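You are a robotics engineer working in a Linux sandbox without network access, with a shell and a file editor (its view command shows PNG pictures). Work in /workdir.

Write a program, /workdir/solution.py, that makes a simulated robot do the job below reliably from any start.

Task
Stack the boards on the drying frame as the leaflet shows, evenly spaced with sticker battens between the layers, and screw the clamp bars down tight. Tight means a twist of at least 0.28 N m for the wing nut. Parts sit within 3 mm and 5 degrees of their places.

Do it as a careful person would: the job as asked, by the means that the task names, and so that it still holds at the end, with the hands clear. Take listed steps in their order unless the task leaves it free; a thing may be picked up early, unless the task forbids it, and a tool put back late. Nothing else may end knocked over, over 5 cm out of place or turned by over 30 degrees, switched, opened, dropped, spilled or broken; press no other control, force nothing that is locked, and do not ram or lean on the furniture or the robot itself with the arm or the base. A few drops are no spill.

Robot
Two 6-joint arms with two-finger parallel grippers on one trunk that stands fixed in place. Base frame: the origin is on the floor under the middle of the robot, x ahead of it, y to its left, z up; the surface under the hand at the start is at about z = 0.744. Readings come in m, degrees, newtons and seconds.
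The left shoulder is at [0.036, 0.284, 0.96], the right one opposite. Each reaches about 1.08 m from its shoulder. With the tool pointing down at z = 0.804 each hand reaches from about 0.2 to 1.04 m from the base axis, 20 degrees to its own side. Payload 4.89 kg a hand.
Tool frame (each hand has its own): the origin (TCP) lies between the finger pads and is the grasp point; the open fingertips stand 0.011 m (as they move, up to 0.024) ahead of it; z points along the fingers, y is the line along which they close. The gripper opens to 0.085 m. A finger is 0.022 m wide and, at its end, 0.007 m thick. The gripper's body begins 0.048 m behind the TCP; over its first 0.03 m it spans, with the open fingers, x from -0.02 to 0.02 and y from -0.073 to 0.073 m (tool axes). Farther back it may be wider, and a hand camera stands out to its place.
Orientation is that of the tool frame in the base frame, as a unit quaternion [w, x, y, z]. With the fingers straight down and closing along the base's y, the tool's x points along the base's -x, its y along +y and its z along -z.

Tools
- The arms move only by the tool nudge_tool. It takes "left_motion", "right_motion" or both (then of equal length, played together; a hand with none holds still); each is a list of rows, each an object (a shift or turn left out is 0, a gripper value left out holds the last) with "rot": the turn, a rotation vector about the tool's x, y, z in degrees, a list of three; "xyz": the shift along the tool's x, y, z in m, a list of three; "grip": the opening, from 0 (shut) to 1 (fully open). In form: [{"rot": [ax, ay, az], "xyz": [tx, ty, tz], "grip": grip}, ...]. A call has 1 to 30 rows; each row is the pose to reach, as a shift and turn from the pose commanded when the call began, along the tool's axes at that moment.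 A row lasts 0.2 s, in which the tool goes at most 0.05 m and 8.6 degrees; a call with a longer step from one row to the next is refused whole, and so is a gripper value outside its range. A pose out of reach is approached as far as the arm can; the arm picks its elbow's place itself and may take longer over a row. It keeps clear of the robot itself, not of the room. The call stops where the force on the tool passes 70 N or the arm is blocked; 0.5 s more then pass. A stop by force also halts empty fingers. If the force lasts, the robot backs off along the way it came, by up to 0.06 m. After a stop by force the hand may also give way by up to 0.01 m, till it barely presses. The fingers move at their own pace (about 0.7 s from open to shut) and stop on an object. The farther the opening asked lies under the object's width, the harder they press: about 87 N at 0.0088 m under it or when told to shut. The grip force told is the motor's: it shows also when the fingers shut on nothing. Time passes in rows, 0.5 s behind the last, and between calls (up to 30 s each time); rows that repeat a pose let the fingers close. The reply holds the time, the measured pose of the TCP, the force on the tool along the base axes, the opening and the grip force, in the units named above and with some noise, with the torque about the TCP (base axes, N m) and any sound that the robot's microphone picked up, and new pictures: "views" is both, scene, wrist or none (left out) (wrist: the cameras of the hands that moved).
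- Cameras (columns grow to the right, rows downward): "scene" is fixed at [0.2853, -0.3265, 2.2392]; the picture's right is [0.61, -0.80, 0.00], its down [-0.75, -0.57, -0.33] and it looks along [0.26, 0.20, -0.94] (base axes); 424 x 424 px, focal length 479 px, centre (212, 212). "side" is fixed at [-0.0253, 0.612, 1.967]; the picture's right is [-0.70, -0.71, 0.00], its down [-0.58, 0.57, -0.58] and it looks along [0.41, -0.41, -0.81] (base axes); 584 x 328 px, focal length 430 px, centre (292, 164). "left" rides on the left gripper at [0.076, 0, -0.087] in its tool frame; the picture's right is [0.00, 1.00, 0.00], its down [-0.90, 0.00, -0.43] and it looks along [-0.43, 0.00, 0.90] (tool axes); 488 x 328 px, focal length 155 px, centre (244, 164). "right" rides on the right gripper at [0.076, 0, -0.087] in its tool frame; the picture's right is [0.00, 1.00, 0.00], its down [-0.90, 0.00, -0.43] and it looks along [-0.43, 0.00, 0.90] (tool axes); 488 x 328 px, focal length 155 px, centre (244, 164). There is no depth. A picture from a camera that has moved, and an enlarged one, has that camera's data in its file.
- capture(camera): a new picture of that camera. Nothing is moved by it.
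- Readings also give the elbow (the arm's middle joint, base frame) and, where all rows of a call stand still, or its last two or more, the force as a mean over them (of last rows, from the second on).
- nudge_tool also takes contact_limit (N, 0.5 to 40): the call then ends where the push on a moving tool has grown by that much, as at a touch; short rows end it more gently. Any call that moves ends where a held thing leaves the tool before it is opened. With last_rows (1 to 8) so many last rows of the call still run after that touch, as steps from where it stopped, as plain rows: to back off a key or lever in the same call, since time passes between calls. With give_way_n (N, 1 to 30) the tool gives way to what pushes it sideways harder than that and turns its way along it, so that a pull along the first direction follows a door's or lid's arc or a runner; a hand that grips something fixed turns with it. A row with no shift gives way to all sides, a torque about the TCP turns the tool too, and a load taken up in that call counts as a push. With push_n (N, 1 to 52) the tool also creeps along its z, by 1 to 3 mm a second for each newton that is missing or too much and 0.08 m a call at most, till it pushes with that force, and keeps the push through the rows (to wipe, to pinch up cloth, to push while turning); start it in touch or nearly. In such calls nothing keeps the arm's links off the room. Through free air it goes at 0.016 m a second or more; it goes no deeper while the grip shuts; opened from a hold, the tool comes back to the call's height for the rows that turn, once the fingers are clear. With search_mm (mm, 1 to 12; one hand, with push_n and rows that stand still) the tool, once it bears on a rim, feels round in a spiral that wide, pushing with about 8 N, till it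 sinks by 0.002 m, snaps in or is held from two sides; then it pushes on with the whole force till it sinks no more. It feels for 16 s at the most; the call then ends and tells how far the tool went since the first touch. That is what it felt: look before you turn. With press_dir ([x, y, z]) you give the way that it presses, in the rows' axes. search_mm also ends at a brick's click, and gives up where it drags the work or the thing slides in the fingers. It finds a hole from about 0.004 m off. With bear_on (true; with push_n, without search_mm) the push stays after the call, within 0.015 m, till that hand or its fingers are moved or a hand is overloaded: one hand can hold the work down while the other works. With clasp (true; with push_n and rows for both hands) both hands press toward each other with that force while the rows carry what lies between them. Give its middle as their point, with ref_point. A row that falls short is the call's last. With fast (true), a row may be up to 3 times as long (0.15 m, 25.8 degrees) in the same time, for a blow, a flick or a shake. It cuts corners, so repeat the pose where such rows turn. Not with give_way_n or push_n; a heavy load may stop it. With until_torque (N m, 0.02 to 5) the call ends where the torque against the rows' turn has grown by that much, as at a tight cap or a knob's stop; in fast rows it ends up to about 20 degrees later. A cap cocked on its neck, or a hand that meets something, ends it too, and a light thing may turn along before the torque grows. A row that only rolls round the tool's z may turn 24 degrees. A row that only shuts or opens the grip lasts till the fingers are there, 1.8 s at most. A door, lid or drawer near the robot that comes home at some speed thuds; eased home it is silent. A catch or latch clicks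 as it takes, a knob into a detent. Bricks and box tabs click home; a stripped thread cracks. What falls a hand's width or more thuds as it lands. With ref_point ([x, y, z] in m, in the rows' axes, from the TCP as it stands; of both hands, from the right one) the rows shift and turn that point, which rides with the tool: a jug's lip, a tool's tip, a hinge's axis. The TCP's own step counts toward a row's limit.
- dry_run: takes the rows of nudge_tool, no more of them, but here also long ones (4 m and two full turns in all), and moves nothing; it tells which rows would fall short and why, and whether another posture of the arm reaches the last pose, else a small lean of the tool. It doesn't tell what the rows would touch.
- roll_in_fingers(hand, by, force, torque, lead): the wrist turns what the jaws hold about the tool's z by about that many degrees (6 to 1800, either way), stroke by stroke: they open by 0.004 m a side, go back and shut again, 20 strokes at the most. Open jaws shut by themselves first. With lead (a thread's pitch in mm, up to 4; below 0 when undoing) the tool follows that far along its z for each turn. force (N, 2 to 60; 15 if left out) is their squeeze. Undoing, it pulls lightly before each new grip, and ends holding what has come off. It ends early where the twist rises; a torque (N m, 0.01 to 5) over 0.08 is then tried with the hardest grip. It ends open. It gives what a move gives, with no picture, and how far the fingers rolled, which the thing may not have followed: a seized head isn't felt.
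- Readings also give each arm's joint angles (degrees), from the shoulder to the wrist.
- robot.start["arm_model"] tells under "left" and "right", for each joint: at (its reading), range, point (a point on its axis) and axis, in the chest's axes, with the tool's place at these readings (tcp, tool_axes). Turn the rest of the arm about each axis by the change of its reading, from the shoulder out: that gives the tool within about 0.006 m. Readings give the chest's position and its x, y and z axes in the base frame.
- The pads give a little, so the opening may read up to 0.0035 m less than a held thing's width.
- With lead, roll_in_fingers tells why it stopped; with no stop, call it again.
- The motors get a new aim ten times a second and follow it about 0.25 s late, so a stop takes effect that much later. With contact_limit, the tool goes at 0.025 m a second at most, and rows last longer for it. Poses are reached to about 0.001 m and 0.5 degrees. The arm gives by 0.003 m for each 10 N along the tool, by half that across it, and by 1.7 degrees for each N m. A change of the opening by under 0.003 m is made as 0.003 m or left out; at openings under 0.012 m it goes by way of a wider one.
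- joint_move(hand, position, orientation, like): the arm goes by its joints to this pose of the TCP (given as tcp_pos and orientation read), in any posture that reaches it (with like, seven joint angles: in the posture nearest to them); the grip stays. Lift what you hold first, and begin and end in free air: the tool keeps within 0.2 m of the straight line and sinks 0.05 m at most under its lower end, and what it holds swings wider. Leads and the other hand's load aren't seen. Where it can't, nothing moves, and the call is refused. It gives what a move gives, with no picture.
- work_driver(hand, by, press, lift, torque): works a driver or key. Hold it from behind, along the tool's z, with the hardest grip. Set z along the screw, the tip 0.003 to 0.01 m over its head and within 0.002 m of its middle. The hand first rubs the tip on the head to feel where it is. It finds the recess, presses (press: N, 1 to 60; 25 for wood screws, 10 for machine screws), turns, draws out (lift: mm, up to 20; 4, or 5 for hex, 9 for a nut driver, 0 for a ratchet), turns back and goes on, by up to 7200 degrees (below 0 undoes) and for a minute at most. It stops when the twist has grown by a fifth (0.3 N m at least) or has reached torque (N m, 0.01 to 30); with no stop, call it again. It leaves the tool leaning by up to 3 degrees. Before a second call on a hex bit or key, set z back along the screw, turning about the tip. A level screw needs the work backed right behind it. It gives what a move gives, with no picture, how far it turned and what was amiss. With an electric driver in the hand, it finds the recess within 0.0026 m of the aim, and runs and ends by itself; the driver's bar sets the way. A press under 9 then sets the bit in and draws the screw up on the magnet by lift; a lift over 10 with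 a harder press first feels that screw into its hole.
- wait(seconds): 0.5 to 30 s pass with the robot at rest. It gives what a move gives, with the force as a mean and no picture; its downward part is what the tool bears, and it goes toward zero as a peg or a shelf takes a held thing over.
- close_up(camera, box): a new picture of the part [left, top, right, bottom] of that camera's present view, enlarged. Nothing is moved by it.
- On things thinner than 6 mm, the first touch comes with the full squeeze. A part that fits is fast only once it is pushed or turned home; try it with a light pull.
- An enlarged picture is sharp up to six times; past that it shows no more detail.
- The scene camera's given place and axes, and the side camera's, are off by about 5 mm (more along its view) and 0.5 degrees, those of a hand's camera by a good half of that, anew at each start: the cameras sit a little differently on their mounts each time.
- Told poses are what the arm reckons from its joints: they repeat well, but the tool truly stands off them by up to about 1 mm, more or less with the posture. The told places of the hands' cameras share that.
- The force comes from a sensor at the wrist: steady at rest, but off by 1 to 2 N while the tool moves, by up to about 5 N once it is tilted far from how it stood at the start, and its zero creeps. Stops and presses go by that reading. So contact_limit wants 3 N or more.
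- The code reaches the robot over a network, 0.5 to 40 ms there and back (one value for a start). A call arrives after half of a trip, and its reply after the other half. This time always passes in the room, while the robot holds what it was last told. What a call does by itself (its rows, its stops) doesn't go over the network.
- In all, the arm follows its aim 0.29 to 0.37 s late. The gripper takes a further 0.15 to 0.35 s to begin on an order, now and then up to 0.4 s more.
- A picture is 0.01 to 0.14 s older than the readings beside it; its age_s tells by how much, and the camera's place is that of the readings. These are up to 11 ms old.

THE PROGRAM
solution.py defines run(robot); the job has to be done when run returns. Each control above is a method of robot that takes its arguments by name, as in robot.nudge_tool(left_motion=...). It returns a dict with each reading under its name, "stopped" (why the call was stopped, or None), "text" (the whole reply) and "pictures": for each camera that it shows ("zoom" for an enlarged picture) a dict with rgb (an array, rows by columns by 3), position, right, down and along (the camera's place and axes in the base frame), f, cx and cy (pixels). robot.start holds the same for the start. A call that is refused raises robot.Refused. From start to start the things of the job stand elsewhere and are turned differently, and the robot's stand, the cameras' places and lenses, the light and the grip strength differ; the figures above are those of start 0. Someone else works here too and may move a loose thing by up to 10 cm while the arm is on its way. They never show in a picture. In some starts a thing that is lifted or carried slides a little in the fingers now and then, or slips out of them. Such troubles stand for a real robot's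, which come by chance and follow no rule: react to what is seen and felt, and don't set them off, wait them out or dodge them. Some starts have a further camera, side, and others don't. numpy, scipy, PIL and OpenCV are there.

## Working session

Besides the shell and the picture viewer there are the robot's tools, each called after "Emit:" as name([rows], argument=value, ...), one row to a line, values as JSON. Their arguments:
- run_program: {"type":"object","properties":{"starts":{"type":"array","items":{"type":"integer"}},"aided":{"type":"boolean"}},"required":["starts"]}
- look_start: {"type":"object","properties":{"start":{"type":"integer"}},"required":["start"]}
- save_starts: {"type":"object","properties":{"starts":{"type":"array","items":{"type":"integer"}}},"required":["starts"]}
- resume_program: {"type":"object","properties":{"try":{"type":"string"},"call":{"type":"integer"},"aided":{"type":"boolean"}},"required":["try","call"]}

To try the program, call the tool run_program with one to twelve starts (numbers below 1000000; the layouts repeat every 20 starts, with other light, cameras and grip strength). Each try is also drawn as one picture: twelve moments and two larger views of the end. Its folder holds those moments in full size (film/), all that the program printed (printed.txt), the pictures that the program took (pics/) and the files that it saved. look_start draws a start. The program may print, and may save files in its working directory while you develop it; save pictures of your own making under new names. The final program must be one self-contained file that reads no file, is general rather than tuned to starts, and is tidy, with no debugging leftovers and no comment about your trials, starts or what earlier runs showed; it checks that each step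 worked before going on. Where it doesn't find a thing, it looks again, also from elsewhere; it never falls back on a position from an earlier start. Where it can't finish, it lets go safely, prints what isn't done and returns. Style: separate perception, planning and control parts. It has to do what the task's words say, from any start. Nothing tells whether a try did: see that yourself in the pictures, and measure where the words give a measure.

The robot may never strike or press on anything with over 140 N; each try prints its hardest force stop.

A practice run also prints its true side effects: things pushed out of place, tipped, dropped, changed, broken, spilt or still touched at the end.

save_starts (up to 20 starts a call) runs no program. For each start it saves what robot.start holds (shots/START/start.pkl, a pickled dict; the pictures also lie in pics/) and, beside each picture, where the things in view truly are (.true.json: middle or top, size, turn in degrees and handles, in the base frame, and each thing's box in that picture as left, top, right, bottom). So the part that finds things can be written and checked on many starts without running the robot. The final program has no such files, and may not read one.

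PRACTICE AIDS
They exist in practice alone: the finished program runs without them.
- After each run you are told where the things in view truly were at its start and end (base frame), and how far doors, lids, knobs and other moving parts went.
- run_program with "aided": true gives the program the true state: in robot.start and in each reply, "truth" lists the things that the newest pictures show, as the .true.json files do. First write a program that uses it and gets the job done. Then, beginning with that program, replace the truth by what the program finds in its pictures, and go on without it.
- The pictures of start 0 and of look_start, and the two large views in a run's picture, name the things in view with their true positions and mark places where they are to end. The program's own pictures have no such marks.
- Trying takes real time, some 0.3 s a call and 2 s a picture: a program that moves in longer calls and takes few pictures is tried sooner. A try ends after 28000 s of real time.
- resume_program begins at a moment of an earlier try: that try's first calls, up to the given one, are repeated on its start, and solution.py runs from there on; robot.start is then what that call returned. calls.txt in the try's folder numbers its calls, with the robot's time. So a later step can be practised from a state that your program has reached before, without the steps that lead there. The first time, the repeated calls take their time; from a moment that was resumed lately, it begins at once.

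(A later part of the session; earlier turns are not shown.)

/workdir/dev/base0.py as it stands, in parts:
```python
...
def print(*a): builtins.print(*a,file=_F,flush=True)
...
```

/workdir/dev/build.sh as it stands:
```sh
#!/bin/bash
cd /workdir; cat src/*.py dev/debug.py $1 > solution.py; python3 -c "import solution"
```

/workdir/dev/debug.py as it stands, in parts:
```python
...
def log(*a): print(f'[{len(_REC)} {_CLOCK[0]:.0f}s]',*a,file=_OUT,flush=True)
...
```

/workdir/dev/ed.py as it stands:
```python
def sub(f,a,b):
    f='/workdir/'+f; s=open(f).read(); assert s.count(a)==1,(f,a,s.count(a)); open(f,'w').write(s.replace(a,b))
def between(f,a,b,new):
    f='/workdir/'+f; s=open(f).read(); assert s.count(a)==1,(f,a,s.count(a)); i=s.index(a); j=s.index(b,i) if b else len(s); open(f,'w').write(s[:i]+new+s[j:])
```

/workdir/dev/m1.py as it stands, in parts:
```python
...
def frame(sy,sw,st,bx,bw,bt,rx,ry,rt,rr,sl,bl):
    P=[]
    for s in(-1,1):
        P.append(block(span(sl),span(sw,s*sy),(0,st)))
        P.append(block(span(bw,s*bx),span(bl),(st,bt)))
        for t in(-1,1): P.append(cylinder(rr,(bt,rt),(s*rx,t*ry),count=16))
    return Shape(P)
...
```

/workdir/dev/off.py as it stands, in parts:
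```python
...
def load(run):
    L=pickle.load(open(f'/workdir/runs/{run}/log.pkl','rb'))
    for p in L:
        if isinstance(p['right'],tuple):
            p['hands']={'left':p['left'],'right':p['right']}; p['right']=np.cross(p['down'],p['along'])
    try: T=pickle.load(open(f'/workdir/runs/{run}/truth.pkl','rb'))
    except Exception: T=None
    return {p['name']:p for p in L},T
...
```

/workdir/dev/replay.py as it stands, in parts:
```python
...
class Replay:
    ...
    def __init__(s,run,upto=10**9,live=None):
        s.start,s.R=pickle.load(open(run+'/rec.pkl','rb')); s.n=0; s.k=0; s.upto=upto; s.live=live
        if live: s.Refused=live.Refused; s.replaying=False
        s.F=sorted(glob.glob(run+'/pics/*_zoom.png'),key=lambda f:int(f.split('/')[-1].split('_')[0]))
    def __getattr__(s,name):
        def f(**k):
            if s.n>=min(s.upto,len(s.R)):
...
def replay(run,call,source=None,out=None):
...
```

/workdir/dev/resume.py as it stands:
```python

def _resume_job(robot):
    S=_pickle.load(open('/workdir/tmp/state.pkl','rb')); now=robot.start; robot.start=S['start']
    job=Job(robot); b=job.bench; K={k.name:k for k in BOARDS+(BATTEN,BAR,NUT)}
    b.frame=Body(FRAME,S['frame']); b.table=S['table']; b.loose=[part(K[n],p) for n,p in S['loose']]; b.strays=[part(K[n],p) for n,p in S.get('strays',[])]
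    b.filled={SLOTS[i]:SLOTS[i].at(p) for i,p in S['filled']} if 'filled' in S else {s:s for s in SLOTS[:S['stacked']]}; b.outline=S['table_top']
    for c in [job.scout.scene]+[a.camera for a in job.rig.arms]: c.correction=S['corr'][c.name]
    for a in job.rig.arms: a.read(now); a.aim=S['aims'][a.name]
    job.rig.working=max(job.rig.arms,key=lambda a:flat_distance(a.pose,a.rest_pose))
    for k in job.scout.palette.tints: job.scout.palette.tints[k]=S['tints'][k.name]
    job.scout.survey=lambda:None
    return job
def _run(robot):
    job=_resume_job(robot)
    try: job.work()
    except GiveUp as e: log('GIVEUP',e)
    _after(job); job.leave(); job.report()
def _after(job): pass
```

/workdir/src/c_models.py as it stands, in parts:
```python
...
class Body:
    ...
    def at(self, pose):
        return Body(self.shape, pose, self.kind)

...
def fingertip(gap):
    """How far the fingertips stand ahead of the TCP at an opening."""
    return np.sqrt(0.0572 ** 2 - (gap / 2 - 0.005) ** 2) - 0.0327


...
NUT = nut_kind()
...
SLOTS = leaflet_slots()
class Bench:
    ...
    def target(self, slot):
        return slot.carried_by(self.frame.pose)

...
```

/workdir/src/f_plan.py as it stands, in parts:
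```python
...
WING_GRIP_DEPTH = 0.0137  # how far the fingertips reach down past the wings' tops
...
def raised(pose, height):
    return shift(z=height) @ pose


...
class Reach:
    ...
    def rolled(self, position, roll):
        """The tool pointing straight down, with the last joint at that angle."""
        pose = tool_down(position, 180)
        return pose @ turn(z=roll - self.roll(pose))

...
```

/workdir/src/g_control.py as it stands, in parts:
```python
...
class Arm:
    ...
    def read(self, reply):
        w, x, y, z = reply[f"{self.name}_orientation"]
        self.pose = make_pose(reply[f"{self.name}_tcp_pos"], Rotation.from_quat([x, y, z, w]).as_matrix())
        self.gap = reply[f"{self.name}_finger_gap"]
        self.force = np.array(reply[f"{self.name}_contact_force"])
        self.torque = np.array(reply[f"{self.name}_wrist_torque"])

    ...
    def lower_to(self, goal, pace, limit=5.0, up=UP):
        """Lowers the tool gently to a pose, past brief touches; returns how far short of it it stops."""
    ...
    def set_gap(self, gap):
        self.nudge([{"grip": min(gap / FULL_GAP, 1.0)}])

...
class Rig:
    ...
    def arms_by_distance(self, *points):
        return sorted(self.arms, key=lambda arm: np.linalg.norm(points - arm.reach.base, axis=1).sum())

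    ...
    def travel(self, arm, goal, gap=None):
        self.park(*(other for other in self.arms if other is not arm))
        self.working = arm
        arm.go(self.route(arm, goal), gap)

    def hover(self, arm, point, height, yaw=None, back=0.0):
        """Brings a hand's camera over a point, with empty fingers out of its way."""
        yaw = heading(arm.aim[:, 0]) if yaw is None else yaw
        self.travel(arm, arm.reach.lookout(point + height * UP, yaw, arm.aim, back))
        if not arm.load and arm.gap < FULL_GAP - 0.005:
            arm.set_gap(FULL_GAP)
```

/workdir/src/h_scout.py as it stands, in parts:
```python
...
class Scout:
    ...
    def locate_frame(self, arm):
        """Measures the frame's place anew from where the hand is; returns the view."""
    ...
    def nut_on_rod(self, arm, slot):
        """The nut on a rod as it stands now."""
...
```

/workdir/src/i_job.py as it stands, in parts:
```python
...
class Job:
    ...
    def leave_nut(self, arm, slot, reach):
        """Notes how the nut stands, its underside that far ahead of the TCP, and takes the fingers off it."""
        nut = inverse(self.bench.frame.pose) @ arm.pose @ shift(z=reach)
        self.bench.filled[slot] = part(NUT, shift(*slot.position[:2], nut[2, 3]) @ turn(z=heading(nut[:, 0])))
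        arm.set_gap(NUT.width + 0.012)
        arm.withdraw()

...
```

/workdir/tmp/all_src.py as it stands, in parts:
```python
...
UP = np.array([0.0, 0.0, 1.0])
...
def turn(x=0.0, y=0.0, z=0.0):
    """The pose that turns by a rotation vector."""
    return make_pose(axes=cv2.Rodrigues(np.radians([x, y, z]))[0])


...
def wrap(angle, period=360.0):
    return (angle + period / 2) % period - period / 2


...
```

```bash
cd /workdir && cut -c1-150 runs/021_start2/out.txt | grep -v "~.*touch\|still there" | head -230
```

```text
[0 0s] SLOT 15 wing nut
[3 724s]   nut [0.79, 0.62] True [ 0.4507 -0.0177  0.7396] 1.0 [ 0.2 -0.   0. ]mm [ 0.   0.  -0.1]deg
[5 724s]   grasp 0.0 right [ 0.     -0.      0.0302] [-0.  0. -1.] 0.055799999999999995 room 0.0122 roll 30
[11 734s]   load 0.95 0.99 [-0.1  0.4  0.7]mm [ 0.06 -0.54  0.02]deg gap 0.042
[14 742s]   load 0.99 1.0 [ 0.5 -0.3 -0.2]mm [-0.37 -0.31 -0.12]deg gap 0.042
[15 742s]   rod 0.9 [-0.1 -0.1  0. ]mm [0. 0. 0.]deg
[17 745s]   over rod [-0.8 -0.5  2.1] [ 0.3  0.3 -2.4]mm [-0.25 -0.21  0.23]deg
[19 748s]   on rod [-0.5 -0.8  2.6] [ 0.1 -0.   2.3]mm [-0.24 -0.1   0.23]deg
[20 748s]   load 0.99 1.0 [-0.2  0.   0. ]mm [ 0.19 -0.42  0.05]deg gap 0.042
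[20 748s]   tilt [ 1.2511 -0.1128]
[21 755s]   started [-1.7 -0.9  8.3] [ 0.03 -0.01  0.06] [ 0.7696 -0.1356  0.9261]
[22 756s]   pulled [-0.7  0.  -3. ] [ 0.03 -0.16 -0.03] [ 0.7696 -0.1356  0.9261]
[27 766s]   stroke 180 90.0 [-1.1 -0.5  1.6] [ 0.04 -0.14  0.04] 0.042 [ 0.7698 -0.1358  0.9232]
[29 771s]   stroke 180 90.2 [0.7 0.1 4.8] [ 0.01 -0.06  0.04] 0.042 [ 0.7698 -0.1356  0.9232]
[31 778s]   stroke 180 89.8 [-0.7 -0.2  2. ] [ 0.04 -0.11  0.04] 0.042 [ 0.7698 -0.1357  0.9217]
[33 783s]   stroke 180 90.1 [-0.9 -0.2  1.9] [ 0.07 -0.17  0.04] 0.042 [ 0.7698 -0.1356  0.9213]
[35 789s]   stroke 180 89.8 [-0.7 -0.2  1.6] [-0.03 -0.13  0.04] 0.042 [ 0.7701 -0.1358  0.9208]
[37 795s]   stroke 180 90.0 [-0.9  0.   5.1] [ 0.03 -0.15  0.04] 0.042 [ 0.77   -0.1355  0.9206]
[39 801s]   stroke 180 90.0 [-1.2  0.3  2.1] [-0.02 -0.16  0.04] 0.042 [ 0.7698 -0.1358  0.9198]
[41 807s]   stroke 180 89.8 [-0.5  0.3  2.4] [-0.02 -0.13  0.01] 0.042 [ 0.7699 -0.1358  0.9194]
[43 813s]   stroke 180 90.2 [-0.9  0.5  1.9] [-0.03 -0.17  0.04] 0.042 [ 0.7699 -0.1355  0.9183]
[45 819s]   stroke 180 89.7 [-1.  -0.3  2.1] [ 0.02 -0.1   0.02] 0.042 [ 0.7698 -0.1357  0.9178]
[47 823s]   stroke 15 -74.6 [-1.2  0.   1.8] [ 0.01 -0.19  0.05] 0.042 [ 0.7698 -0.1357  0.9178]
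[49 826s] SLOT 16 wing nut
[53 830s]   nut [0.84, 0.81] False [ 0.5565 -0.2163  0.7486] 0.97 [ 0.1 -0.6 -0.1]mm [-2.43 -0.08  8.78]deg
[54 830s]   grasp 12.01 right [-0.0176  0.0008  0.0093] [ 0.0603  0.3367 -0.9397] 0.055799999999999995 room 0.0084 roll -80
[60 839s]   load 0.94 0.99 [-0.7  0.7 -1.4]mm [-0.19  0.19 -2.26]deg gap 0.042
[61 839s]   put down [ 0.5564 -0.3078  0.7486] [ 0.1805  0.2914 -0.9394] -68
[64 850s]   load 0.9 0.94 [ 0.2 -0.3  0.4]mm [ 1.   -0.08 -0.39]deg gap 0.042
[66 854s]   down 0.0005 [-0.8  0.2  1.1]
[72 860s]   nut [0.84, 0.71] False [ 0.557  -0.3069  0.7486] 0.99 [-0.  0.  0.]mm [-0.09  0.    1.1 ]deg
[73 860s]   grasp 9.1 right [-0.0152  0.0002  0.0153] [ 0. -0. -1.] 0.055799999999999995 room 0.0163 roll 120
[79 874s]   load 0.94 1.0 [-0.5 -0.5  0.2]mm [-0.34 -0.45 -0.12]deg gap 0.042
[80 874s]   put down [ 0.5576 -0.3069  0.7396] [ 0.4556  0.7375 -0.4985] 93
[83 879s]   load 0.93 0.94 [ 0.4  0.7 -0.2]mm [ 0.15 -0.43 -0.06]deg gap 0.042
[85 883s]   down 0.0005 [-2.   1.1  3.1]
[91 890s]   nut [0.71, 0.59] True [ 0.5568 -0.308   0.7396] 0.99 [ 0.1 -0.1  0. ]mm [ 0.    0.   -0.01]deg
[92 890s]   grasp 0.04 right [0.     0.     0.0302] [ 0. -0. -1.] 0.055799999999999995 room 0.025 roll 119
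[98 900s]   load 0.95 0.99 [-0.  -0.1  0.4]mm [0.33 0.92 0.17]deg gap 0.042
[102 911s]   load 0.99 1.0 [ 0.3 -0.   1.2]mm [ 0.3  -0.27 -0.11]deg gap 0.042
[103 911s]   rod 0.96 [ 0.2 -0.   0. ]mm [0. 0. 0.]deg
[105 914s]   over rod [-0.8 -0.1  1.8] [-0.7 -0.7 -3.6]mm [ 0.11 -0.    0.14]deg
[107 917s]   on rod [-0.9 -0.2  2.8] [-0.1  0.4  2.2]mm [-0.    0.    0.14]deg
[108 917s]   load 0.98 1.0 [ 0.   0.2 -0.2]mm [-0.18  0.22  0.04]deg gap 0.042
[108 917s]   tilt [0.9139 0.6117]
[109 923s]   started [-4.9 -1.2  7.1] [ 0.05 -0.19  0.02] [ 0.5596 -0.1311  0.9257]
[110 925s]   pulled [-4.4 -0.4 -5.1] [ 0.09 -0.28  0.03] [ 0.5596 -0.1311  0.9257]
[115 935s]   stroke 180 90.3 [-1.2 -3.6  5.4] [ 0.05 -0.15  0.03] 0.042 [ 0.5595 -0.1318  0.9245]
[117 941s]   stroke 180 89.9 [ 0.3 -3.1  2.3] [-0.05 -0.31  0.02] 0.042 [ 0.5594 -0.1321  0.9234]
[119 947s]   stroke 180 90.0 [-1.1 -3.7  2.3] [ 0.04 -0.13  0.03] 0.042 [ 0.5595 -0.1316  0.9227]
[121 953s]   stroke 180 89.9 [-1.2 -4.1  2.2] [ 0.07 -0.15  0.03] 0.042 [ 0.5591 -0.1318  0.9224]
[123 959s]   stroke 180 89.7 [-1.  -0.7  4. ] [ 0.05 -0.24  0.02] 0.042 [ 0.5591 -0.1314  0.9219]
[125 964s]   stroke 180 90.4 [-1.1 -0.8  5.1] [ 0.09 -0.15  0.04] 0.042 [ 0.5594 -0.1312  0.9216]
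[127 970s]   stroke 180 90.1 [-1.6 -0.5  4.6] [ 0.02 -0.43  0.03] 0.042 [ 0.5593 -0.1313  0.9209]
[129 976s]   stroke 180 90.0 [-0.4 -0.6  1.9] [ 0.07 -0.18  0.03] 0.042 [ 0.5593 -0.1315  0.9203]
[131 982s]   stroke 180 90.0 [-1.4 -0.5  2.1] [ 0.06 -0.23  0.02] 0.042 [ 0.5592 -0.1313  0.9195]
[133 988s]   stroke 122 32.0 [-1.4 -0.9  5.6] [ 0.1  -0.22  0.03] 0.042 [ 0.5595 -0.1314  0.9194]
[135 991s] SLOT 17 wing nut
[139 994s]   nut [0.87] False [ 0.484  -0.2027  0.7486] 0.95 [ 0.  -0.  -0.1]mm [-0.11  0.    2.55]deg
[141 994s]   grasp 8.67 right [-0.0175  0.0005  0.0261] [ 0.1439 -0.5552 -0.8192] 0.055799999999999995 room 0.0024 roll 109
[147 1004s]   load 0.96 0.98 [-0.  -0.1  0.1]mm [ 0.04 -0.04 -1.29]deg gap 0.042
[148 1004s]   put down [ 0.5142 -0.293   0.7396] [ 0.018   0.7009 -0.713 ] 59
[151 1011s]   load 0.99 1.0 [1.6 0.  0.2]mm [-0.11 -4.96  0.04]deg gap 0.042
[153 1014s]   down 0.0009 [-1.4 -0.6  3.6]
[159 1021s]   nut [0.64] True [ 0.5144 -0.2928  0.7396] 1.0 [ 0.1 -0.1  0. ]mm [ 0.    0.   -0.18]deg
[160 1021s]   grasp 0.04 right [0.     0.     0.0302] [ 0. -0. -1.] 0.055799999999999995 room 0.025 roll 90
[166 1031s]   load 0.95 1.0 [ 0.2 -0.1  0.8]mm [-0.01  0.76  0.1 ]deg gap 0.042
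[170 1042s]   load 1.0 1.0 [-0.3 -0.2 -0.7]mm [-0.08  0.29 -0.36]deg gap 0.042
[171 1042s]   rod 0.92 [-0.5  0.   0. ]mm [0. 0. 0.]deg
[173 1044s]   over rod [-1.2 -0.3  2.7] [-0.3  0.4 -2.9]mm [-0.01  0.11 -0.02]deg
[175 1048s]   on rod [-0.9 -0.2  2.8] [-0.   0.2  2.4]mm [-0.01  0.11 -0.02]deg
[176 1048s]   load 1.0 0.99 [-0.1 -0.   0.2]mm [0.17 0.45 0.38]deg gap 0.042
[176 1048s]   tilt [1.3067 0.1445]
[177 1054s]   started [0.  2.2 6.3] [ 0.09 -0.15  0.03] [0.7734 0.0843 0.9262]
[178 1056s]   pulled [ 0.7  2.8 -0.9] [ 0.08 -0.18  0.03] [0.7734 0.0843 0.9262]
[183 1065s]   stroke 180 89.9 [-1.   0.3  2.7] [ 0.04 -0.21  0.  ] 0.042 [0.7736 0.0844 0.9233]
[185 1071s]   stroke 180 89.7 [-1.5 -0.2  2.2] [ 0.02 -0.23  0.03] 0.042 [0.7738 0.0841 0.923 ]
[187 1077s]   stroke 180 89.8 [-1.2  0.3  2.1] [ 0.   -0.23  0.02] 0.042 [0.7737 0.0842 0.9227]
[189 1083s]   stroke 180 89.9 [-1.1  0.3  1.9] [ 0.03 -0.2   0.01] 0.042 [0.7735 0.0844 0.9219]
[191 1089s]   stroke 180 90.1 [-0.4  4.3  2.1] [-0.05 -0.24  0.01] 0.042 [0.7734 0.0844 0.9212]
[193 1095s]   stroke 180 90.0 [-1.2 -0.4  2.2] [ 0.07 -0.21  0.03] 0.042 [0.7736 0.0843 0.9207]
[195 1101s]   stroke 180 90.1 [1.  1.3 2.6] [0.01 0.   0.02] 0.042 [0.7736 0.0843 0.9199]
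[197 1107s]   stroke 180 89.8 [-1.4 -0.1  2.5] [ 0.03 -0.25  0.02] 0.042 [0.7737 0.084  0.9194]
[199 1112s]   stroke 180 89.9 [-1.2  0.1  2.3] [ 0.03 -0.23  0.02] 0.042 [0.7736 0.0841 0.9185]
[201 1118s]   stroke 180 90.2 [-1.7  0.3  5.3] [ 0.06 -0.3   0.02] 0.042 [0.7734 0.0843 0.9185]
[203 1123s]   stroke 69 -21.6 [-2.  -0.2  2.5] [ 0.06 -0.26  0.  ] 0.042 [0.7736 0.0839 0.9176]
[205 1126s] SLOT 18 wing nut
[210 1141s]   nut [0.81] False [0.4478 0.0405 0.7486] 0.99 [-0. -0.  0.]mm [ 0.78 -0.02  2.38]deg
[211 1141s]   grasp 8.23 left [-0.0176  0.0009  0.0213] [-0.0326 -0.3405 -0.9397] 0.055799999999999995 room 0.0185 roll 76
[217 1152s]   load 0.93 0.94 [-0.   0.1 -0. ]mm [-0.12 -0.26 -2.31]deg gap 0.042
[218 1152s]   put down [0.5376 0.2506 0.7396] [ 0.41    0.6622 -0.6272] 98
[221 1159s]   load 1.0 1.0 [-0.2  0.1 -0.1]mm [ 0.06 -0.56 -0.23]deg gap 0.042
[223 1162s]   down 0.0012 [ 5.  -2.9  3.8]
[229 1169s]   nut [0.62] True [0.5367 0.2511 0.7396] 0.98 [-0.1 -0.2  0. ]mm [0.   0.   0.41]deg
[230 1169s]   grasp 0.01 left [0.     0.     0.0302] [ 0. -0. -1.] 0.055799999999999995 room 0.025 roll 116
[236 1179s]   load 0.95 1.0 [0.4 0.1 0.8]mm [-0.08  0.93 -0.21]deg gap 0.042
[240 1190s]   load 0.94 0.85 [-0.8 -0.1 -0.2]mm [0.04 0.43 0.25]deg gap 0.042
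[241 1190s]   rod 0.94 [0.5 0.4 0. ]mm [0. 0. 0.]deg
[243 1192s]   over rod [0.1 0.2 0.7] [-0.5  0.  -3.1]mm [0.04 0.11 0.01]deg
[245 1196s]   on rod [0.5 0.1 1.5] [0.  0.3 2.3]mm [0.04 0.11 0.01]deg
[246 1196s]   load 0.98 1.0 [ 0.2  0.  -0.1]mm [-0.28  0.01  0.14]deg gap 0.042
[246 1196s]   tilt [ 1.1634 -0.3492]
[247 1202s]   started [0.2 0.1 3.2] [-0.06  0.1   0.08] [0.5638 0.0888 0.9267]
[248 1204s]   pulled [ 0.6 -0.3 -8.1] [-0.04  0.03  0.01] [0.5638 0.0888 0.9267]
[253 1213s]   stroke 180 90.5 [ 0.4 -3.2  0.6] [-0.01  0.02  0.07] 0.042 [0.5638 0.0884 0.925 ]
[255 1219s]   stroke 180 90.1 [-0.4 -2.8  3.3] [0.01 0.   0.07] 0.042 [0.5636 0.0881 0.9247]
[257 1225s]   stroke 180 90.4 [-0.1 -2.5  3.3] [-0.05  0.03  0.06] 0.042 [0.5636 0.0883 0.924 ]
[259 1231s]   stroke 180 90.0 [ 0.6 -3.   0.8] [0.01 0.09 0.06] 0.042 [0.5636 0.0884 0.9232]
[261 1237s]   stroke 180 90.0 [ 0.3 -3.1  1.5] [-0.02  0.01  0.04] 0.042 [0.5635 0.0885 0.9228]
[263 1243s]   stroke 180 90.4 [ 0.3 -2.7  3.7] [-0.02  0.07  0.07] 0.042 [0.5634 0.088  0.9223]
[265 1249s]   stroke 180 90.1 [-0.3 -3.   3.5] [-0.21  0.04  0.07] 0.042 [0.5633 0.0879 0.9217]
[267 1255s]   stroke 180 90.0 [ 0.4 -3.3  1.2] [0.   0.03 0.06] 0.042 [0.5636 0.088  0.9209]
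[269 1261s]   stroke 180 90.0 [ 0.6 -3.3  3.6] [-0.01  0.08  0.06] 0.042 [0.5634 0.0881 0.9208]
[271 1267s]   stroke 152 62.4 [-0.6 -2.8  3.1] [-0.07 -0.28  0.07] 0.042 [0.5637 0.088  0.92  ]
[273 1270s] TIGHTEN 15 right
[278 1285s]   frame 0.81 [1.9 0.8 0. ]mm [0.  0.  0.1]deg
[279 1285s]   nut on rod 0.97 [1.7 0.1 0.4]mm [ 0.   0.  -1.2]deg
[282 1298s]   stroke 61 -12.8 [-0.6 -0.1  3.1] [ 0.05 -0.14  0.05] 0.042 [ 0.7691 -0.1356  0.9186]
[283 1305s]   stroke 61 48.1 [-0.8 -0.5  3. ] [ 0.06 -0.14  0.08] 0.042 [ 0.769  -0.1356  0.9185]
[284 1310s]   stroke 42 89.7 [-1.8 -3.4  4.2] [ 0.01 -0.14  0.14] 0.042 [ 0.7688 -0.1357  0.9183]
[286 1317s]     ~ stopped in row 14 (right hand): the torque grew by the amount asked; the commanded pose is now the measured one
[286 1317s]   stroke 61 -67.1 [-0.6  0.   3. ] [ 0.   -0.2  -0.13] 0.042 [ 0.7688 -0.1352  0.9187]
[287 1318s]   twist -66.8 [-0.9  0.   2.8] [-0.01 -0.21  0.1 ] 0.042
[288 1319s]   twist -65.9 [-0.9 -0.1  2.7] [ 0.   -0.19  0.11] 0.042
[289 1320s]   twist -65.2 [-0.8 -0.2  2.7] [ 0.01 -0.11  0.12] 0.042
[290 1321s]   twist -64.3 [-0.8 -0.1  2.3] [ 0.02 -0.15  0.14] 0.042
[291 1322s]   twist -63.5 [-0.7 -0.1  2.3] [ 0.   -0.16  0.13] 0.042
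[292 1322s]   twist -62.7 [-0.5 -0.1  2.4] [-0.02 -0.11  0.14] 0.042
[293 1323s]   twist -62.0 [-0.6  0.2  2.4] [-0.03 -0.17  0.12] 0.042
[294 1324s]   twist -61.1 [-1.   0.3  2.8] [-0.07 -0.18  0.12] 0.042
[295 1325s]   twist -60.4 [-1.1  0.1  2.8] [-0.04 -0.17  0.13] 0.042
[296 1326s]   twist -59.7 [-1.4  0.3  2.6] [-0.04 -0.19  0.13] 0.042
[297 1333s]     ~ stopped in row 26 (right hand): the torque grew by the amount asked; the commanded pose is now the measured one
[297 1333s]   stroke 61 -10.2 [-2.  -2.1  4.4] [ 0.49 -0.09 -0.06] 0.042 [ 0.769  -0.1353  0.9185]
[298 1334s]   twist -10.0 [-1.6 -2.9  4.5] [ 0.44 -0.09  0.11] 0.042
[299 1335s]   twist -9.8 [-1.2 -2.7  3.7] [ 0.43 -0.02  0.66] 0.042
[301 1338s] TIGHTEN 16 right
[304 1341s]   frame 0.86 [-1.6  0.9  0. ]mm [ 0.    0.   -0.44]deg
[305 1341s]   nut on rod 0.99 [-1.   0.2  0.4]mm [ 0.    0.   -3.93]deg
[308 1353s]     ~ stopped in row 17 (right hand): the torque grew by the amount asked; the commanded pose is now the measured one
[308 1353s]   stroke 54 65.4 [-1.  -0.2  2.9] [ 0.03 -0.19 -0.1 ] 0.042 [ 0.5582 -0.1306  0.9209]
[309 1354s]   twist 65.5 [-0.8 -0.2  3. ] [ 0.03 -0.17  0.08] 0.042
[310 1354s]   twist 66.3 [-0.9 -0.3  3.2] [ 0.03 -0.18  0.11] 0.042
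[311 1355s]   twist 67.3 [-0.9 -0.7  3.1] [ 0.08 -0.17  0.1 ] 0.042
[312 1356s]   twist 67.9 [-0.8 -0.6  3.3] [ 0.08 -0.15  0.12] 0.042
[313 1357s]   twist 68.8 [-0.7 -0.5  3.2] [ 0.06 -0.16  0.12] 0.042
[314 1358s]   twist 69.6 [-1.1 -0.4  3.1] [ 0.05 -0.2   0.13] 0.042
[315 1359s]   twist 70.5 [-0.7 -0.4  3. ] [ 0.04 -0.16  0.11] 0.042
[316 1359s]   twist 71.3 [-0.9 -0.5  3.1] [ 0.06 -0.18  0.12] 0.042
[317 1360s]   twist 72.0 [-0.3 -0.6  2.9] [ 0.07 -0.12  0.1 ] 0.042
[318 1361s]   twist 72.8 [-0.7 -0.7  3.2] [ 0.06 -0.14  0.12] 0.042
[319 1364s]   stroke 17 89.2 [-1.4 -0.4  3.8] [ 0.12 -0.31  0.16] 0.042 [ 0.5585 -0.1304  0.9207]
[321 1368s]     ~ stopped in row 3 (right hand): the torque grew by the amount asked; the commanded pose is now the measured one
[321 1368s]   stroke 61 -89.6 [ 0.  -0.1  3.5] [ 0.03 -0.15 -0.12] 0.042 [ 0.5584 -0.1303  0.9211]
[322 1369s]   twist -89.3 [-0.5 -0.6  3.5] [ 0.05 -0.08  0.1 ] 0.042
[323 1370s]   twist -88.5 [-0.4 -0.1  3.5] [-0.01 -0.14  0.13] 0.042
[324 1371s]   twist -87.7 [-0.3 -0.2  3.1] [ 0.01 -0.12  0.16] 0.042
[325 1372s]   twist -87.0 [-0.6 -0.3  3.1] [ 0.01 -0.16  0.15] 0.042
[326 1372s]   twist -86.1 [-0.8 -0.6  3.6] [ 0.03 -0.12  0.14] 0.042
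[327 1373s]   twist -85.4 [-0.6 -0.4  3.3] [ 0.02 -0.14  0.15] 0.042
[328 1374s]   twist -84.6 [-1.  -0.3  3.7] [ 0.   -0.18  0.15] 0.042
[329 1375s]   twist -83.8 [-1.2 -0.4  3.1] [ 0.04 -0.21  0.14] 0.042
[330 1376s]   twist -83.1 [-0.8 -0.4  3.2] [ 0.05 -0.16  0.15] 0.042
[331 1377s]   twist -82.3 [-1.3 -0.5  4. ] [ 0.   -0.13  0.16] 0.042
[332 1385s]   stroke 61 -21.5 [ 2.2 -0.4  3.1] [ 0.04 -0.15  0.3 ] 0.042 [ 0.5597 -0.1307  0.921 ]
[333 1386s]   twist -20.7 [ 2.1 -0.5  2.8] [ 0.07 -0.18  0.21] 0.042
[334 1387s]   twist -19.8 [ 2.7 -0.3  2.7] [ 0.03 -0.11  0.23] 0.042
[335 1387s]   twist -19.0 [ 2.6 -0.3  2.6] [ 0.03 -0.13  0.21] 0.042
[336 1388s]   twist -18.3 [ 2.2 -0.6  3.3] [ 0.05 -0.12  0.23] 0.042
[337 1389s]   twist -17.5 [ 3.  -0.4  3. ] [ 0.05 -0.1   0.19] 0.042
[338 1390s]   twist -16.8 [ 2.8 -0.3  3.1] [ 0.04 -0.1   0.23] 0.042
[339 1391s]   twist -15.9 [ 2.2 -0.5  3. ] [ 0.05 -0.18  0.21] 0.042
[340 1392s]   twist -15.1 [ 2.  -0.7  3. ] [ 0.07 -0.15  0.23] 0.042
[341 1392s]   twist -14.3 [ 2.9 -0.1  2.7] [ 0.04 -0.12  0.22] 0.042
[342 1393s]   twist -13.4 [ 2. -4.  3.] [ 0.08 -0.13  0.27] 0.042
[343 1399s]     ~ stopped in row 19 (right hand): the torque grew by the amount asked; the commanded pose is now the measured one
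[343 1399s]   stroke 61 23.3 [-1.5  0.6  3.2] [ 0.08 -0.23 -0.22] 0.042 [ 0.559  -0.1308  0.9206]
[344 1400s]   twist 23.2 [0.  0.3 3.1] [-0.02 -0.37  0.26] 0.042
[345 1401s]   twist 23.7 [-1.4 -1.5  3.8] [ 0.34 -0.11  0.23] 0.042
[346 1402s]   twist 24.3 [ 0.8 -0.4  3. ] [-0.22 -0.01  0.37] 0.042
[347 1403s]   twist 25.4 [-0.9 -0.7  3.1] [ 0.05 -0.17  0.32] 0.042
[348 1403s]   twist 25.9 [-0.8 -0.2  3.6] [-0.19  0.04  0.31] 0.042
[349 1404s]   twist 26.8 [-1.3 -0.6  3.1] [-0.03 -0.28  0.4 ] 0.042
[350 1405s]   twist 27.5 [-0.3 -1.1  2.8] [-0.05 -0.02  0.4 ] 0.042
[351 1406s]   twist 28.4 [-1.  -0.9  3.6] [-0.02  0.02  0.33] 0.042
[352 1407s]   twist 29.1 [-1.7 -1.   4.4] [-0.01 -0.12  0.37] 0.042
[353 1408s]   twist 30.0 [-1.2  0.4  2.8] [ 0.02 -0.37  0.45] 0.042
[354 1408s]     ~ stopped in row 2 (right hand): the torque grew by the amount asked; the commanded pose is now the measured one
[354 1408s]   stroke 59 30.9 [-2.5 -1.2  3.6] [ 0.14 -0.22 -0.22] 0.042 [ 0.5589 -0.1309  0.9203]
[355 1409s]   twist 30.7 [-0.5 -0.4  2.7] [-0.1   0.06  0.2 ] 0.042
[356 1410s]   twist 31.0 [-1.3 -0.8  4.1] [-0.09  0.08  0.34] 0.042
[357 1411s]   twist 31.1 [-1.8 -1.2  3.4] [ 0.25 -0.3   0.78] 0.042
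[359 1413s] TIGHTEN 17 left
[364 1428s]   frame 0.81 [-0.7 -0.5  0. ]mm [0.   0.   0.13]deg
[365 1428s]   nut on rod 0.93 [-1.1 -0.4  0.3]mm [0.   0.   0.05]deg
[368 1441s]   stroke 61 -2.2 [ 4.  -2.2  1.4] [-0.32  0.06  0.08] 0.042 [0.7737 0.0842 0.9184]
[369 1447s]   stroke 61 58.8 [ 1.  -2.8  1.6] [-0.02  0.    0.08] 0.042 [0.7734 0.0838 0.9182]
[370 1451s]   stroke 31 90.0 [ 2.  -3.2  1.1] [-0.02  0.26  0.11] 0.042 [0.7732 0.0838 0.9181]
[372 1463s]   stroke 61 -29.2 [ 3.6 -0.8  1.5] [0.   0.06 0.13] 0.042 [0.7739 0.0843 0.9181]
[373 1471s]   stroke 61 31.6 [ 0.2 -2.6  1.6] [-0.03 -0.03  0.17] 0.042 [0.7737 0.0836 0.918 ]
[374 1479s]     ~ stopped in row 26 (left hand): the torque grew by the amount asked; the commanded pose is now the measured one
[374 1479s]   stroke 58 83.3 [-1.2 -1.   1.9] [-0.17 -0.1   0.1 ] 0.042 [0.7733 0.0835 0.9178]
[375 1480s]   twist 83.4 [-0.6 -0.6  1.3] [ 0.11 -0.07  0.49] 0.042
[376 1480s]   twist 83.5 [-1.4 -0.1  1.8] [-0.23 -0.08  0.85] 0.042
[378 1483s] TIGHTEN 18 left
[381 1487s]   frame 0.82 [ 0.7 -0.1  0. ]mm [0.   0.   0.07]deg
[382 1487s]   nut on rod 1.0 [0.5 0.1 0.4]mm [ 0.    0.   -5.22]deg
[385 1507s]   stroke 61 -51.4 [3.4 0.1 1.6] [-0.06  0.07  0.14] 0.042 [0.5639 0.0895 0.9199]
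[386 1517s]   stroke 61 9.4 [ 4.5 -3.4  1.5] [-0.41  0.11  0.18] 0.042 [0.5638 0.0888 0.9195]
[387 1525s]     ~ stopped in row 28 (left hand): the torque grew by the amount asked; the commanded pose is now the measured one
[387 1525s]   stroke 61 62.9 [-0.3  1.7  1.8] [-0.25  0.05 -0.05] 0.042 [0.5634 0.0888 0.9193]
[388 1526s]   twist 63.0 [ 1.5 -0.1  1.3] [0.07 0.11 0.18] 0.042
[389 1527s]   twist 63.1 [-0.4  1.2  2.2] [-0.3   0.07  0.6 ] 0.042
[391 1529s] TIGHTEN 15 right
[396 1544s]   frame 0.89 [1.2 0.1 0. ]mm [0.   0.   0.07]deg
[397 1544s]   nut on rod 0.96 [1.  0.7 0.2]mm [0.   0.   0.78]deg
[400 1551s]     ~ stopped in row 3 (right hand): the torque grew by the amount asked; the commanded pose is now the measured one
[400 1551s]   stroke 61 -10.5 [-1.8  2.4  3.4] [-0.89 -0.59  0.25] 0.042 [ 0.7673 -0.1355  0.9189]
[401 1552s]   twist -10.3 [-1.5  2.   3.5] [-0.82 -0.62  0.41] 0.042
[402 1553s]   twist -9.8 [-1.8 -0.9  4.3] [0.95 0.18 0.29] 0.042
[403 1553s]   twist -9.3 [ 0.  -4.2  3.3] [0.63 0.18 0.29] 0.042
[404 1554s]   twist -8.8 [ 1.  -4.   2.9] [ 0.06 -0.02  0.52] 0.042
[406 1557s] TIGHTEN 16 right
[409 1561s]   frame 0.85 [ 0.2 -0.1  0. ]mm [0.   0.   0.01]deg
[410 1561s]   nut on rod 0.99 [1.1 0.6 0.4]mm [0.   0.   1.13]deg
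[413 1567s]     ~ stopped in row 3 (right hand): the torque grew by the amount asked; the commanded pose is now the measured one
[413 1567s]   stroke 60 30.4 [-2.8 -1.6  3.9] [ 0.57 -0.44 -0.22] 0.042 [ 0.5571 -0.1301  0.9204]
[414 1568s]   twist 30.4 [-3.1 -2.4  4.3] [ 0.59 -0.46  0.02] 0.042
[415 1569s]   twist 30.6 [-2.7 -2.3  4.7] [ 0.39 -0.25  0.28] 0.042
[416 1570s]   twist 31.0 [-1.8 -2.8  3.2] [ 0.6 -0.3  0.5] 0.042
```

```bash
cd /workdir && tail -3 runs/021_start2/calls.txt | cut -c1-200; cut -c1-150 runs/021_start2/out.txt | grep -v "~.*touch\|still there" | tail -n +231; grep -n "^ *759\|^ *877" runs/021_start2/calls.txt | cut -c1-200
```

```text
933 1620.5 s close_up
934 1627.3 s nudge_tool
935 1629.1 s nudge_tool
[417 1571s]   twist 31.7 [-0.1  0.9  3.4] [-0.73  0.07  0.82] 0.042
[419 1573s] TIGHTEN 17 left
[424 1589s]   frame 0.69 [-0.6  0.2  0. ]mm [0.   0.   0.05]deg
[425 1589s]   nut on rod 0.98 [-0.7 -0.7  0.3]mm [ 0.    0.   -0.35]deg
[428 1597s]     ~ stopped in row 3 (left hand): the torque grew by the amount asked; the commanded pose is now the measured one
[428 1597s]   stroke 61 -95.9 [0.1 0.9 1.5] [-0.25 -0.81 -0.03] 0.042 [0.7734 0.0853 0.9185]
[429 1598s]   twist -96.0 [ 4.2 -0.9  1.7] [0.07 0.73 0.28] 0.042
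[430 1598s]   twist -95.7 [-2.5  1.   2.1] [-0.21 -0.95  0.5 ] 0.042
[431 1599s]   twist -95.6 [-3.6  0.5  5.8] [0.06 0.01 0.83] 0.042
[433 1602s] TIGHTEN 18 left
[436 1606s]   frame 0.79 [-0.2 -0.3  0. ]mm [ 0.    0.   -0.19]deg
[437 1606s]   nut on rod 0.95 [ 0.2 -0.1  0.3]mm [0.   0.   0.92]deg
[440 1612s]     ~ stopped in row 4 (left hand): the torque grew by the amount asked; the commanded pose is now the measured one
[440 1612s]   stroke 61 -117.5 [-0.3  1.5  2.8] [-0.08  0.06  0.06] 0.042 [0.5635 0.0897 0.9199]
[441 1613s]   twist -117.4 [ 0.1 -0.6  1.4] [-0.15 -0.09  0.22] 0.042
[442 1614s]   twist -117.3 [0.  0.3 1.5] [-0.22  0.05  0.83] 0.042
[447 1620s]   frame 0.86 [0.9 0.  0. ]mm [ 0.    0.   -0.21]deg
[447 1620s]   RESULT pale board 0.69 1.0 [0.3 0.4 0. ]mm [ 0.    0.   -0.14]deg
[447 1620s]   RESULT pale board 0.73 1.0 [-0.3  0.7  0. ]mm [0.   0.   0.23]deg
[447 1620s]   RESULT pale board 0.8 1.0 [-0.2  0.   0. ]mm [ 0.    0.   -0.17]deg
[447 1620s]   RESULT clamp bar 0.83 0.9 [-0.6 -0.8  0. ]mm [0.   0.   0.13]deg
[447 1620s]   RESULT clamp bar 0.85 0.86 [ 0.  -0.1  0. ]mm [0. 0. 0.]deg
[449 1629s] END real 1217 cpu 9
759:759 1269.7 s nudge_tool
877:877 1529.2 s nudge_tool
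```

View /workdir/runs/021_start2/film.png

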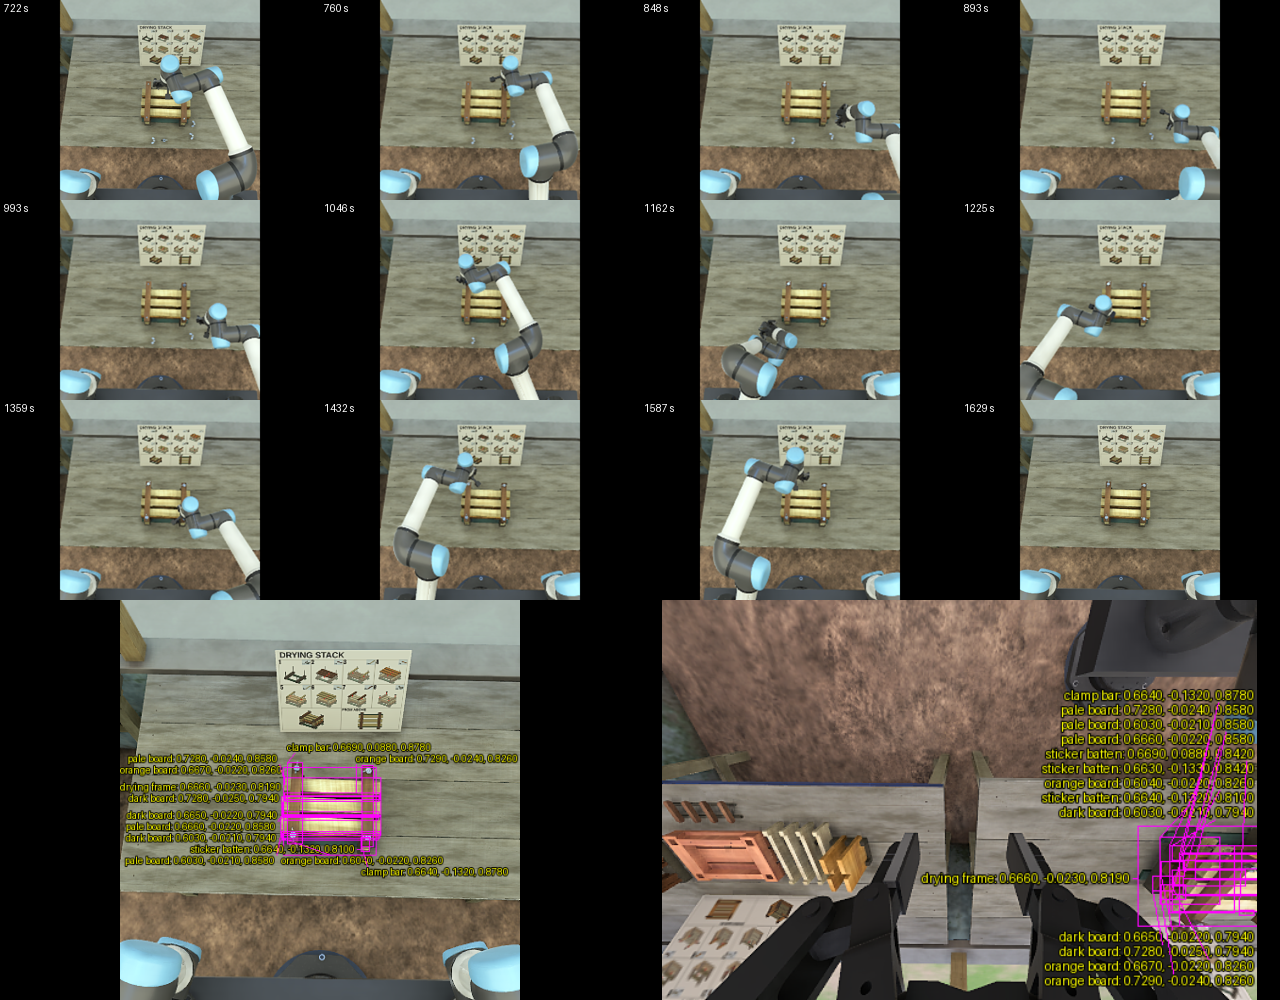

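```bash
cd /workdir && ls -ld --time-style=full-iso runs/010_*/printed.txt runs/011* runs/009* | cut -c30-; python3 dev/replay.py 021_start2 273; cp tmp/state.pkl tmp/state_021_759.pkl; nproc
```

```text
 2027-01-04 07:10:23.836484746 +0000 runs/010_start21/printed.txt
 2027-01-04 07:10:08.437702242 +0000 runs/010_start24/printed.txt
 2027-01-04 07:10:23.576272100 +0000 runs/010_start26/printed.txt
 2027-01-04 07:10:08.331277261 +0000 runs/010_start27/printed.txt
 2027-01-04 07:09:54.639503783 +0000 runs/010_start28/printed.txt
 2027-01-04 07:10:08.531253879 +0000 runs/010_start30/printed.txt
 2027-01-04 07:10:23.683496697 +0000 runs/010_start31/printed.txt
 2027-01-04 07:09:54.499945653 +0000 runs/010_start33/printed.txt
 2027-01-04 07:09:54.922865846 +0000 runs/010_start34/printed.txt
 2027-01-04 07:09:55.007276699 +0000 runs/010_start35/printed.txt
 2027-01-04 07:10:24.263567492 +0000 runs/010_start39/printed.txt
 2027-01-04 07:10:07.957190359 +0000 runs/010_start53/printed.txt
 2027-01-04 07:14:01.363287090 +0000 runs/011_start2
2
ls: cannot access 'runs/009*': No such file or directory
Traceback (most recent call last):
  File "/workdir/dev/replay.py", line 35, in <module>
    m,job=replay(run,call)
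          ~~~~~~^^^^^^^^^^
  File "/workdir/dev/replay.py", line 30, in replay
    try: m._run(m._Rec(Replay(run,call)))
         ~~~~~~^^^^^^^^^^^^^^^^^^^^^^^^^^
  File "/workdir/runs/021_start2/solution.py", line 1843, in _run
    try: job.work()
         ~~~~~~~~^^
  File "/workdir/runs/021_start2/solution.py", line 1555, in work
    self.persist(self.fill_next_slot)
    ~~~~~~~~~~~~^^^^^^^^^^^^^^^^^^^^^
  File "/workdir/runs/021_start2/solution.py", line 1567, in persist
    return step(*arguments)
  File "/workdir/runs/021_start2/solution.py", line 1580, in fill_next_slot
    arm = self.fetch(slot)
  File "/workdir/runs/021_start2/solution.py", line 1590, in fetch
    for body in self.scout.candidates(slot):
                ~~~~~~~~~~~~~~~~~~~~~^^^^^^
  File "/workdir/runs/021_start2/solution.py", line 1431, in candidates
    body = self.inspect_nut(arm, hint) if hint.kind is NUT else self.inspect_timber(arm, hint)
           ~~~~~~~~~~~~~~~~^^^^^^^^^^^
  File "/workdir/runs/021_start2/solution.py", line 1463, in inspect_nut
    self.rig.hover(arm, hint.position + 0.04 * away, 0.22, back=0.06)
    ~~~~~~~~~~~~~~^^^^^^^^^^^^^^^^^^^^^^^^^^^^^^^^^^^^^^^^^^^^^^^^^^^
  File "/workdir/runs/021_start2/solution.py", line 1301, in hover
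    self.travel(arm, arm.reach.lookout(point + height * UP, yaw, arm.aim, back))
    ~~~~~~~~~~~^^^^^^^^^^^^^^^^^^^^^^^^^^^^^^^^^^^^^^^^^^^^^^^^^^^^^^^^^^^^^^^^^
  File "/workdir/runs/021_start2/solution.py", line 1296, in travel
    arm.go(self.route(arm, goal), gap)
    ~~~~~~^^^^^^^^^^^^^^^^^^^^^^^^^^^^
  File "/workdir/runs/021_start2/solution.py", line 1200, in go
    stopped = self.follow(path, gap)
  File "/workdir/runs/021_start2/solution.py", line 1188, in follow
    stopped = self.nudge(rows + rows[-1:], **options)
  File "/workdir/runs/021_start2/solution.py", line 1158, in nudge
    reply = self.robot.nudge_tool(**{f"{self.name}_motion": rows}, **options)
  File "/workdir/runs/021_start2/solution.py", line 1802, in f
    try: r=getattr(s._r,n)(**k)
           ~~~~~~~~~~~~~~~^^^^^
  File "/workdir/dev/replay.py", line 18, in f
    assert n==name,(s.n,n,name)
           ^^^^^^^
AssertionError: (3, 'close_up', 'nudge_tool')
```

```bash
cd /workdir && ls runs/021_start2/pics/*.png | wc -l; python3 -c "
import pickle
_,R=pickle.load(open('runs/021_start2/rec.pkl','rb')); print(sum(r[0]=='close_up' for r in R))"; ls runs/021_start2/pics | head -8; ls runs/013_start2/pics/*.png | wc -l;  python3 -c "
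import pickle
_,R=pickle.load(open('runs/013_start2/rec.pkl','rb')); print(sum(r[0]=='close_up' for r in R))"; grep close_up runs/021_start2/calls.txt | sed -n '150,200p' | head -20; ls runs/021_start2/pics | tail -4
```

```text
66
65
536_zoom.json
536_zoom.png
538_zoom.json
538_zoom.png
539_zoom.json
539_zoom.png
543_zoom.json
543_zoom.png
153
149
501 742.3 s close_up
506 748.0 s close_up
538 829.8 s close_up
539 830.1 s close_up
542 833.2 s close_up
546 839.2 s close_up
550 850.1 s close_up
557 860.0 s close_up
558 860.4 s close_up
561 867.5 s close_up
565 873.7 s close_up
569 879.4 s close_up
576 890.2 s close_up
577 890.5 s close_up
580 893.4 s close_up
584 899.5 s close_up
588 911.1 s close_up
589 911.1 s close_up
594 916.8 s close_up
624 993.8 s close_up
988_zoom.json
988_zoom.png
998_zoom.json
998_zoom.png
```

```bash
cd /workdir && python3 - <<'EOF'
exec(open('dev/ed.py').read())
sub('dev/replay.py',"split('_')[0]))\n","split('_')[0]))\n        s.F=s.F[-sum(r[0]=='close_up' and not isinstance(r[2],str) for r in s.R):]\n")
EOF
cp tmp/state_013_486.pkl tmp/state.pkl; python3 dev/replay.py 021_start2 273 && cp tmp/state.pkl tmp/state_021_759.pkl
cat > dev/r3.py <<'EOF'
def _grab(job,slot,roll0=-30):
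    bench=job.bench; arm=job.rig.arms_by_distance(bench.target(slot).position)[0]
    job.rig.hover(arm, (bench.target(slot).position + bench.frame.position) / 2, 0.27)
    job.scout.locate_frame(arm); nut = job.scout.nut_on_rod(arm, slot)
    roll = wrap(arm.reach.roll(nut.pose @ turn(x=180)) -roll0, 180) + roll0
    reach = NUT.height - WING_GRIP_DEPTH + fingertip(NUT.width)
    pose = arm.reach.rolled(nut.position + reach * UP, roll)
    job.rig.travel(arm, raised(pose, 0.025), NUT.width + 0.012); arm.lower_to(pose, 0.004)
    return arm,reach
def _st(tag,arm): log(tag, round(arm.reach.roll(arm.pose), 2), arm.force, arm.torque, arm.gap, arm.pose[:3,3])
def _rif(robot,arm,**k):
    r=robot.roll_in_fingers(hand=arm.name,**k); arm.read(r); arm.aim=arm.pose; _st(f'rif {k}',arm); log(r['text'][-700:].replace('\n',' | '))
def _run(robot):
    job=_resume_job(robot); b=job.bench
    arm,reach=_grab(job,SLOTS[18]); _st('start',arm)
    _rif(robot,arm,by=400,force=30,torque=0.35,lead=1.25)
    job.leave_nut(arm,SLOTS[18],reach)
    for yaw in range(0,180,30):
        b.filled[SLOTS[18]]=b.filled[SLOTS[18]].at(b.filled[SLOTS[18]].pose@turn(z=30*(yaw>0)))
        try: arm,reach=_grab(job,SLOTS[18]); break
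        except Setback: pass
    arm.set_gap(NUT.width-0.004); _st('grip',arm)
    for i in range(10):
        arm.roll(0.5,1); _st('on',arm)
        if arm.torque[2]>0.6: break
    for i in range(14): arm.roll(-0.5,1); _st('off',arm)
    for i in range(4): arm.roll(-3,1); _st('off',arm)
    for i in range(30):
        arm.roll(1,1); _st('on',arm)
        if arm.torque[2]>0.6: break
    job.leave_nut(arm,SLOTS[18],reach)
EOF
dev/build.sh "dev/resume.py dev/r3.py"
```

```text
61 1237s]   stroke 180 90.0 [ 0.3 -3.1  1.5] [-0.02  0.01  0.04] 0.042 [0.5635 0.0885 0.9228]
[263 1243s]   stroke 180 90.4 [ 0.3 -2.7  3.7] [-0.02  0.07  0.07] 0.042 [0.5634 0.088  0.9223]
[265 1249s]   stroke 180 90.1 [-0.3 -3.   3.5] [-0.21  0.04  0.07] 0.042 [0.5633 0.0879 0.9217]
[267 1255s]   stroke 180 90.0 [ 0.4 -3.3  1.2] [0.   0.03 0.06] 0.042 [0.5636 0.088  0.9209]
[269 1261s]   stroke 180 90.0 [ 0.6 -3.3  3.6] [-0.01  0.08  0.06] 0.042 [0.5634 0.0881 0.9208]
[271 1267s]   stroke 152 62.4 [-0.6 -2.8  3.1] [-0.07 -0.28  0.07] 0.042 [0.5637 0.088  0.92  ]
[273 1270s] TIGHTEN 15 right
```

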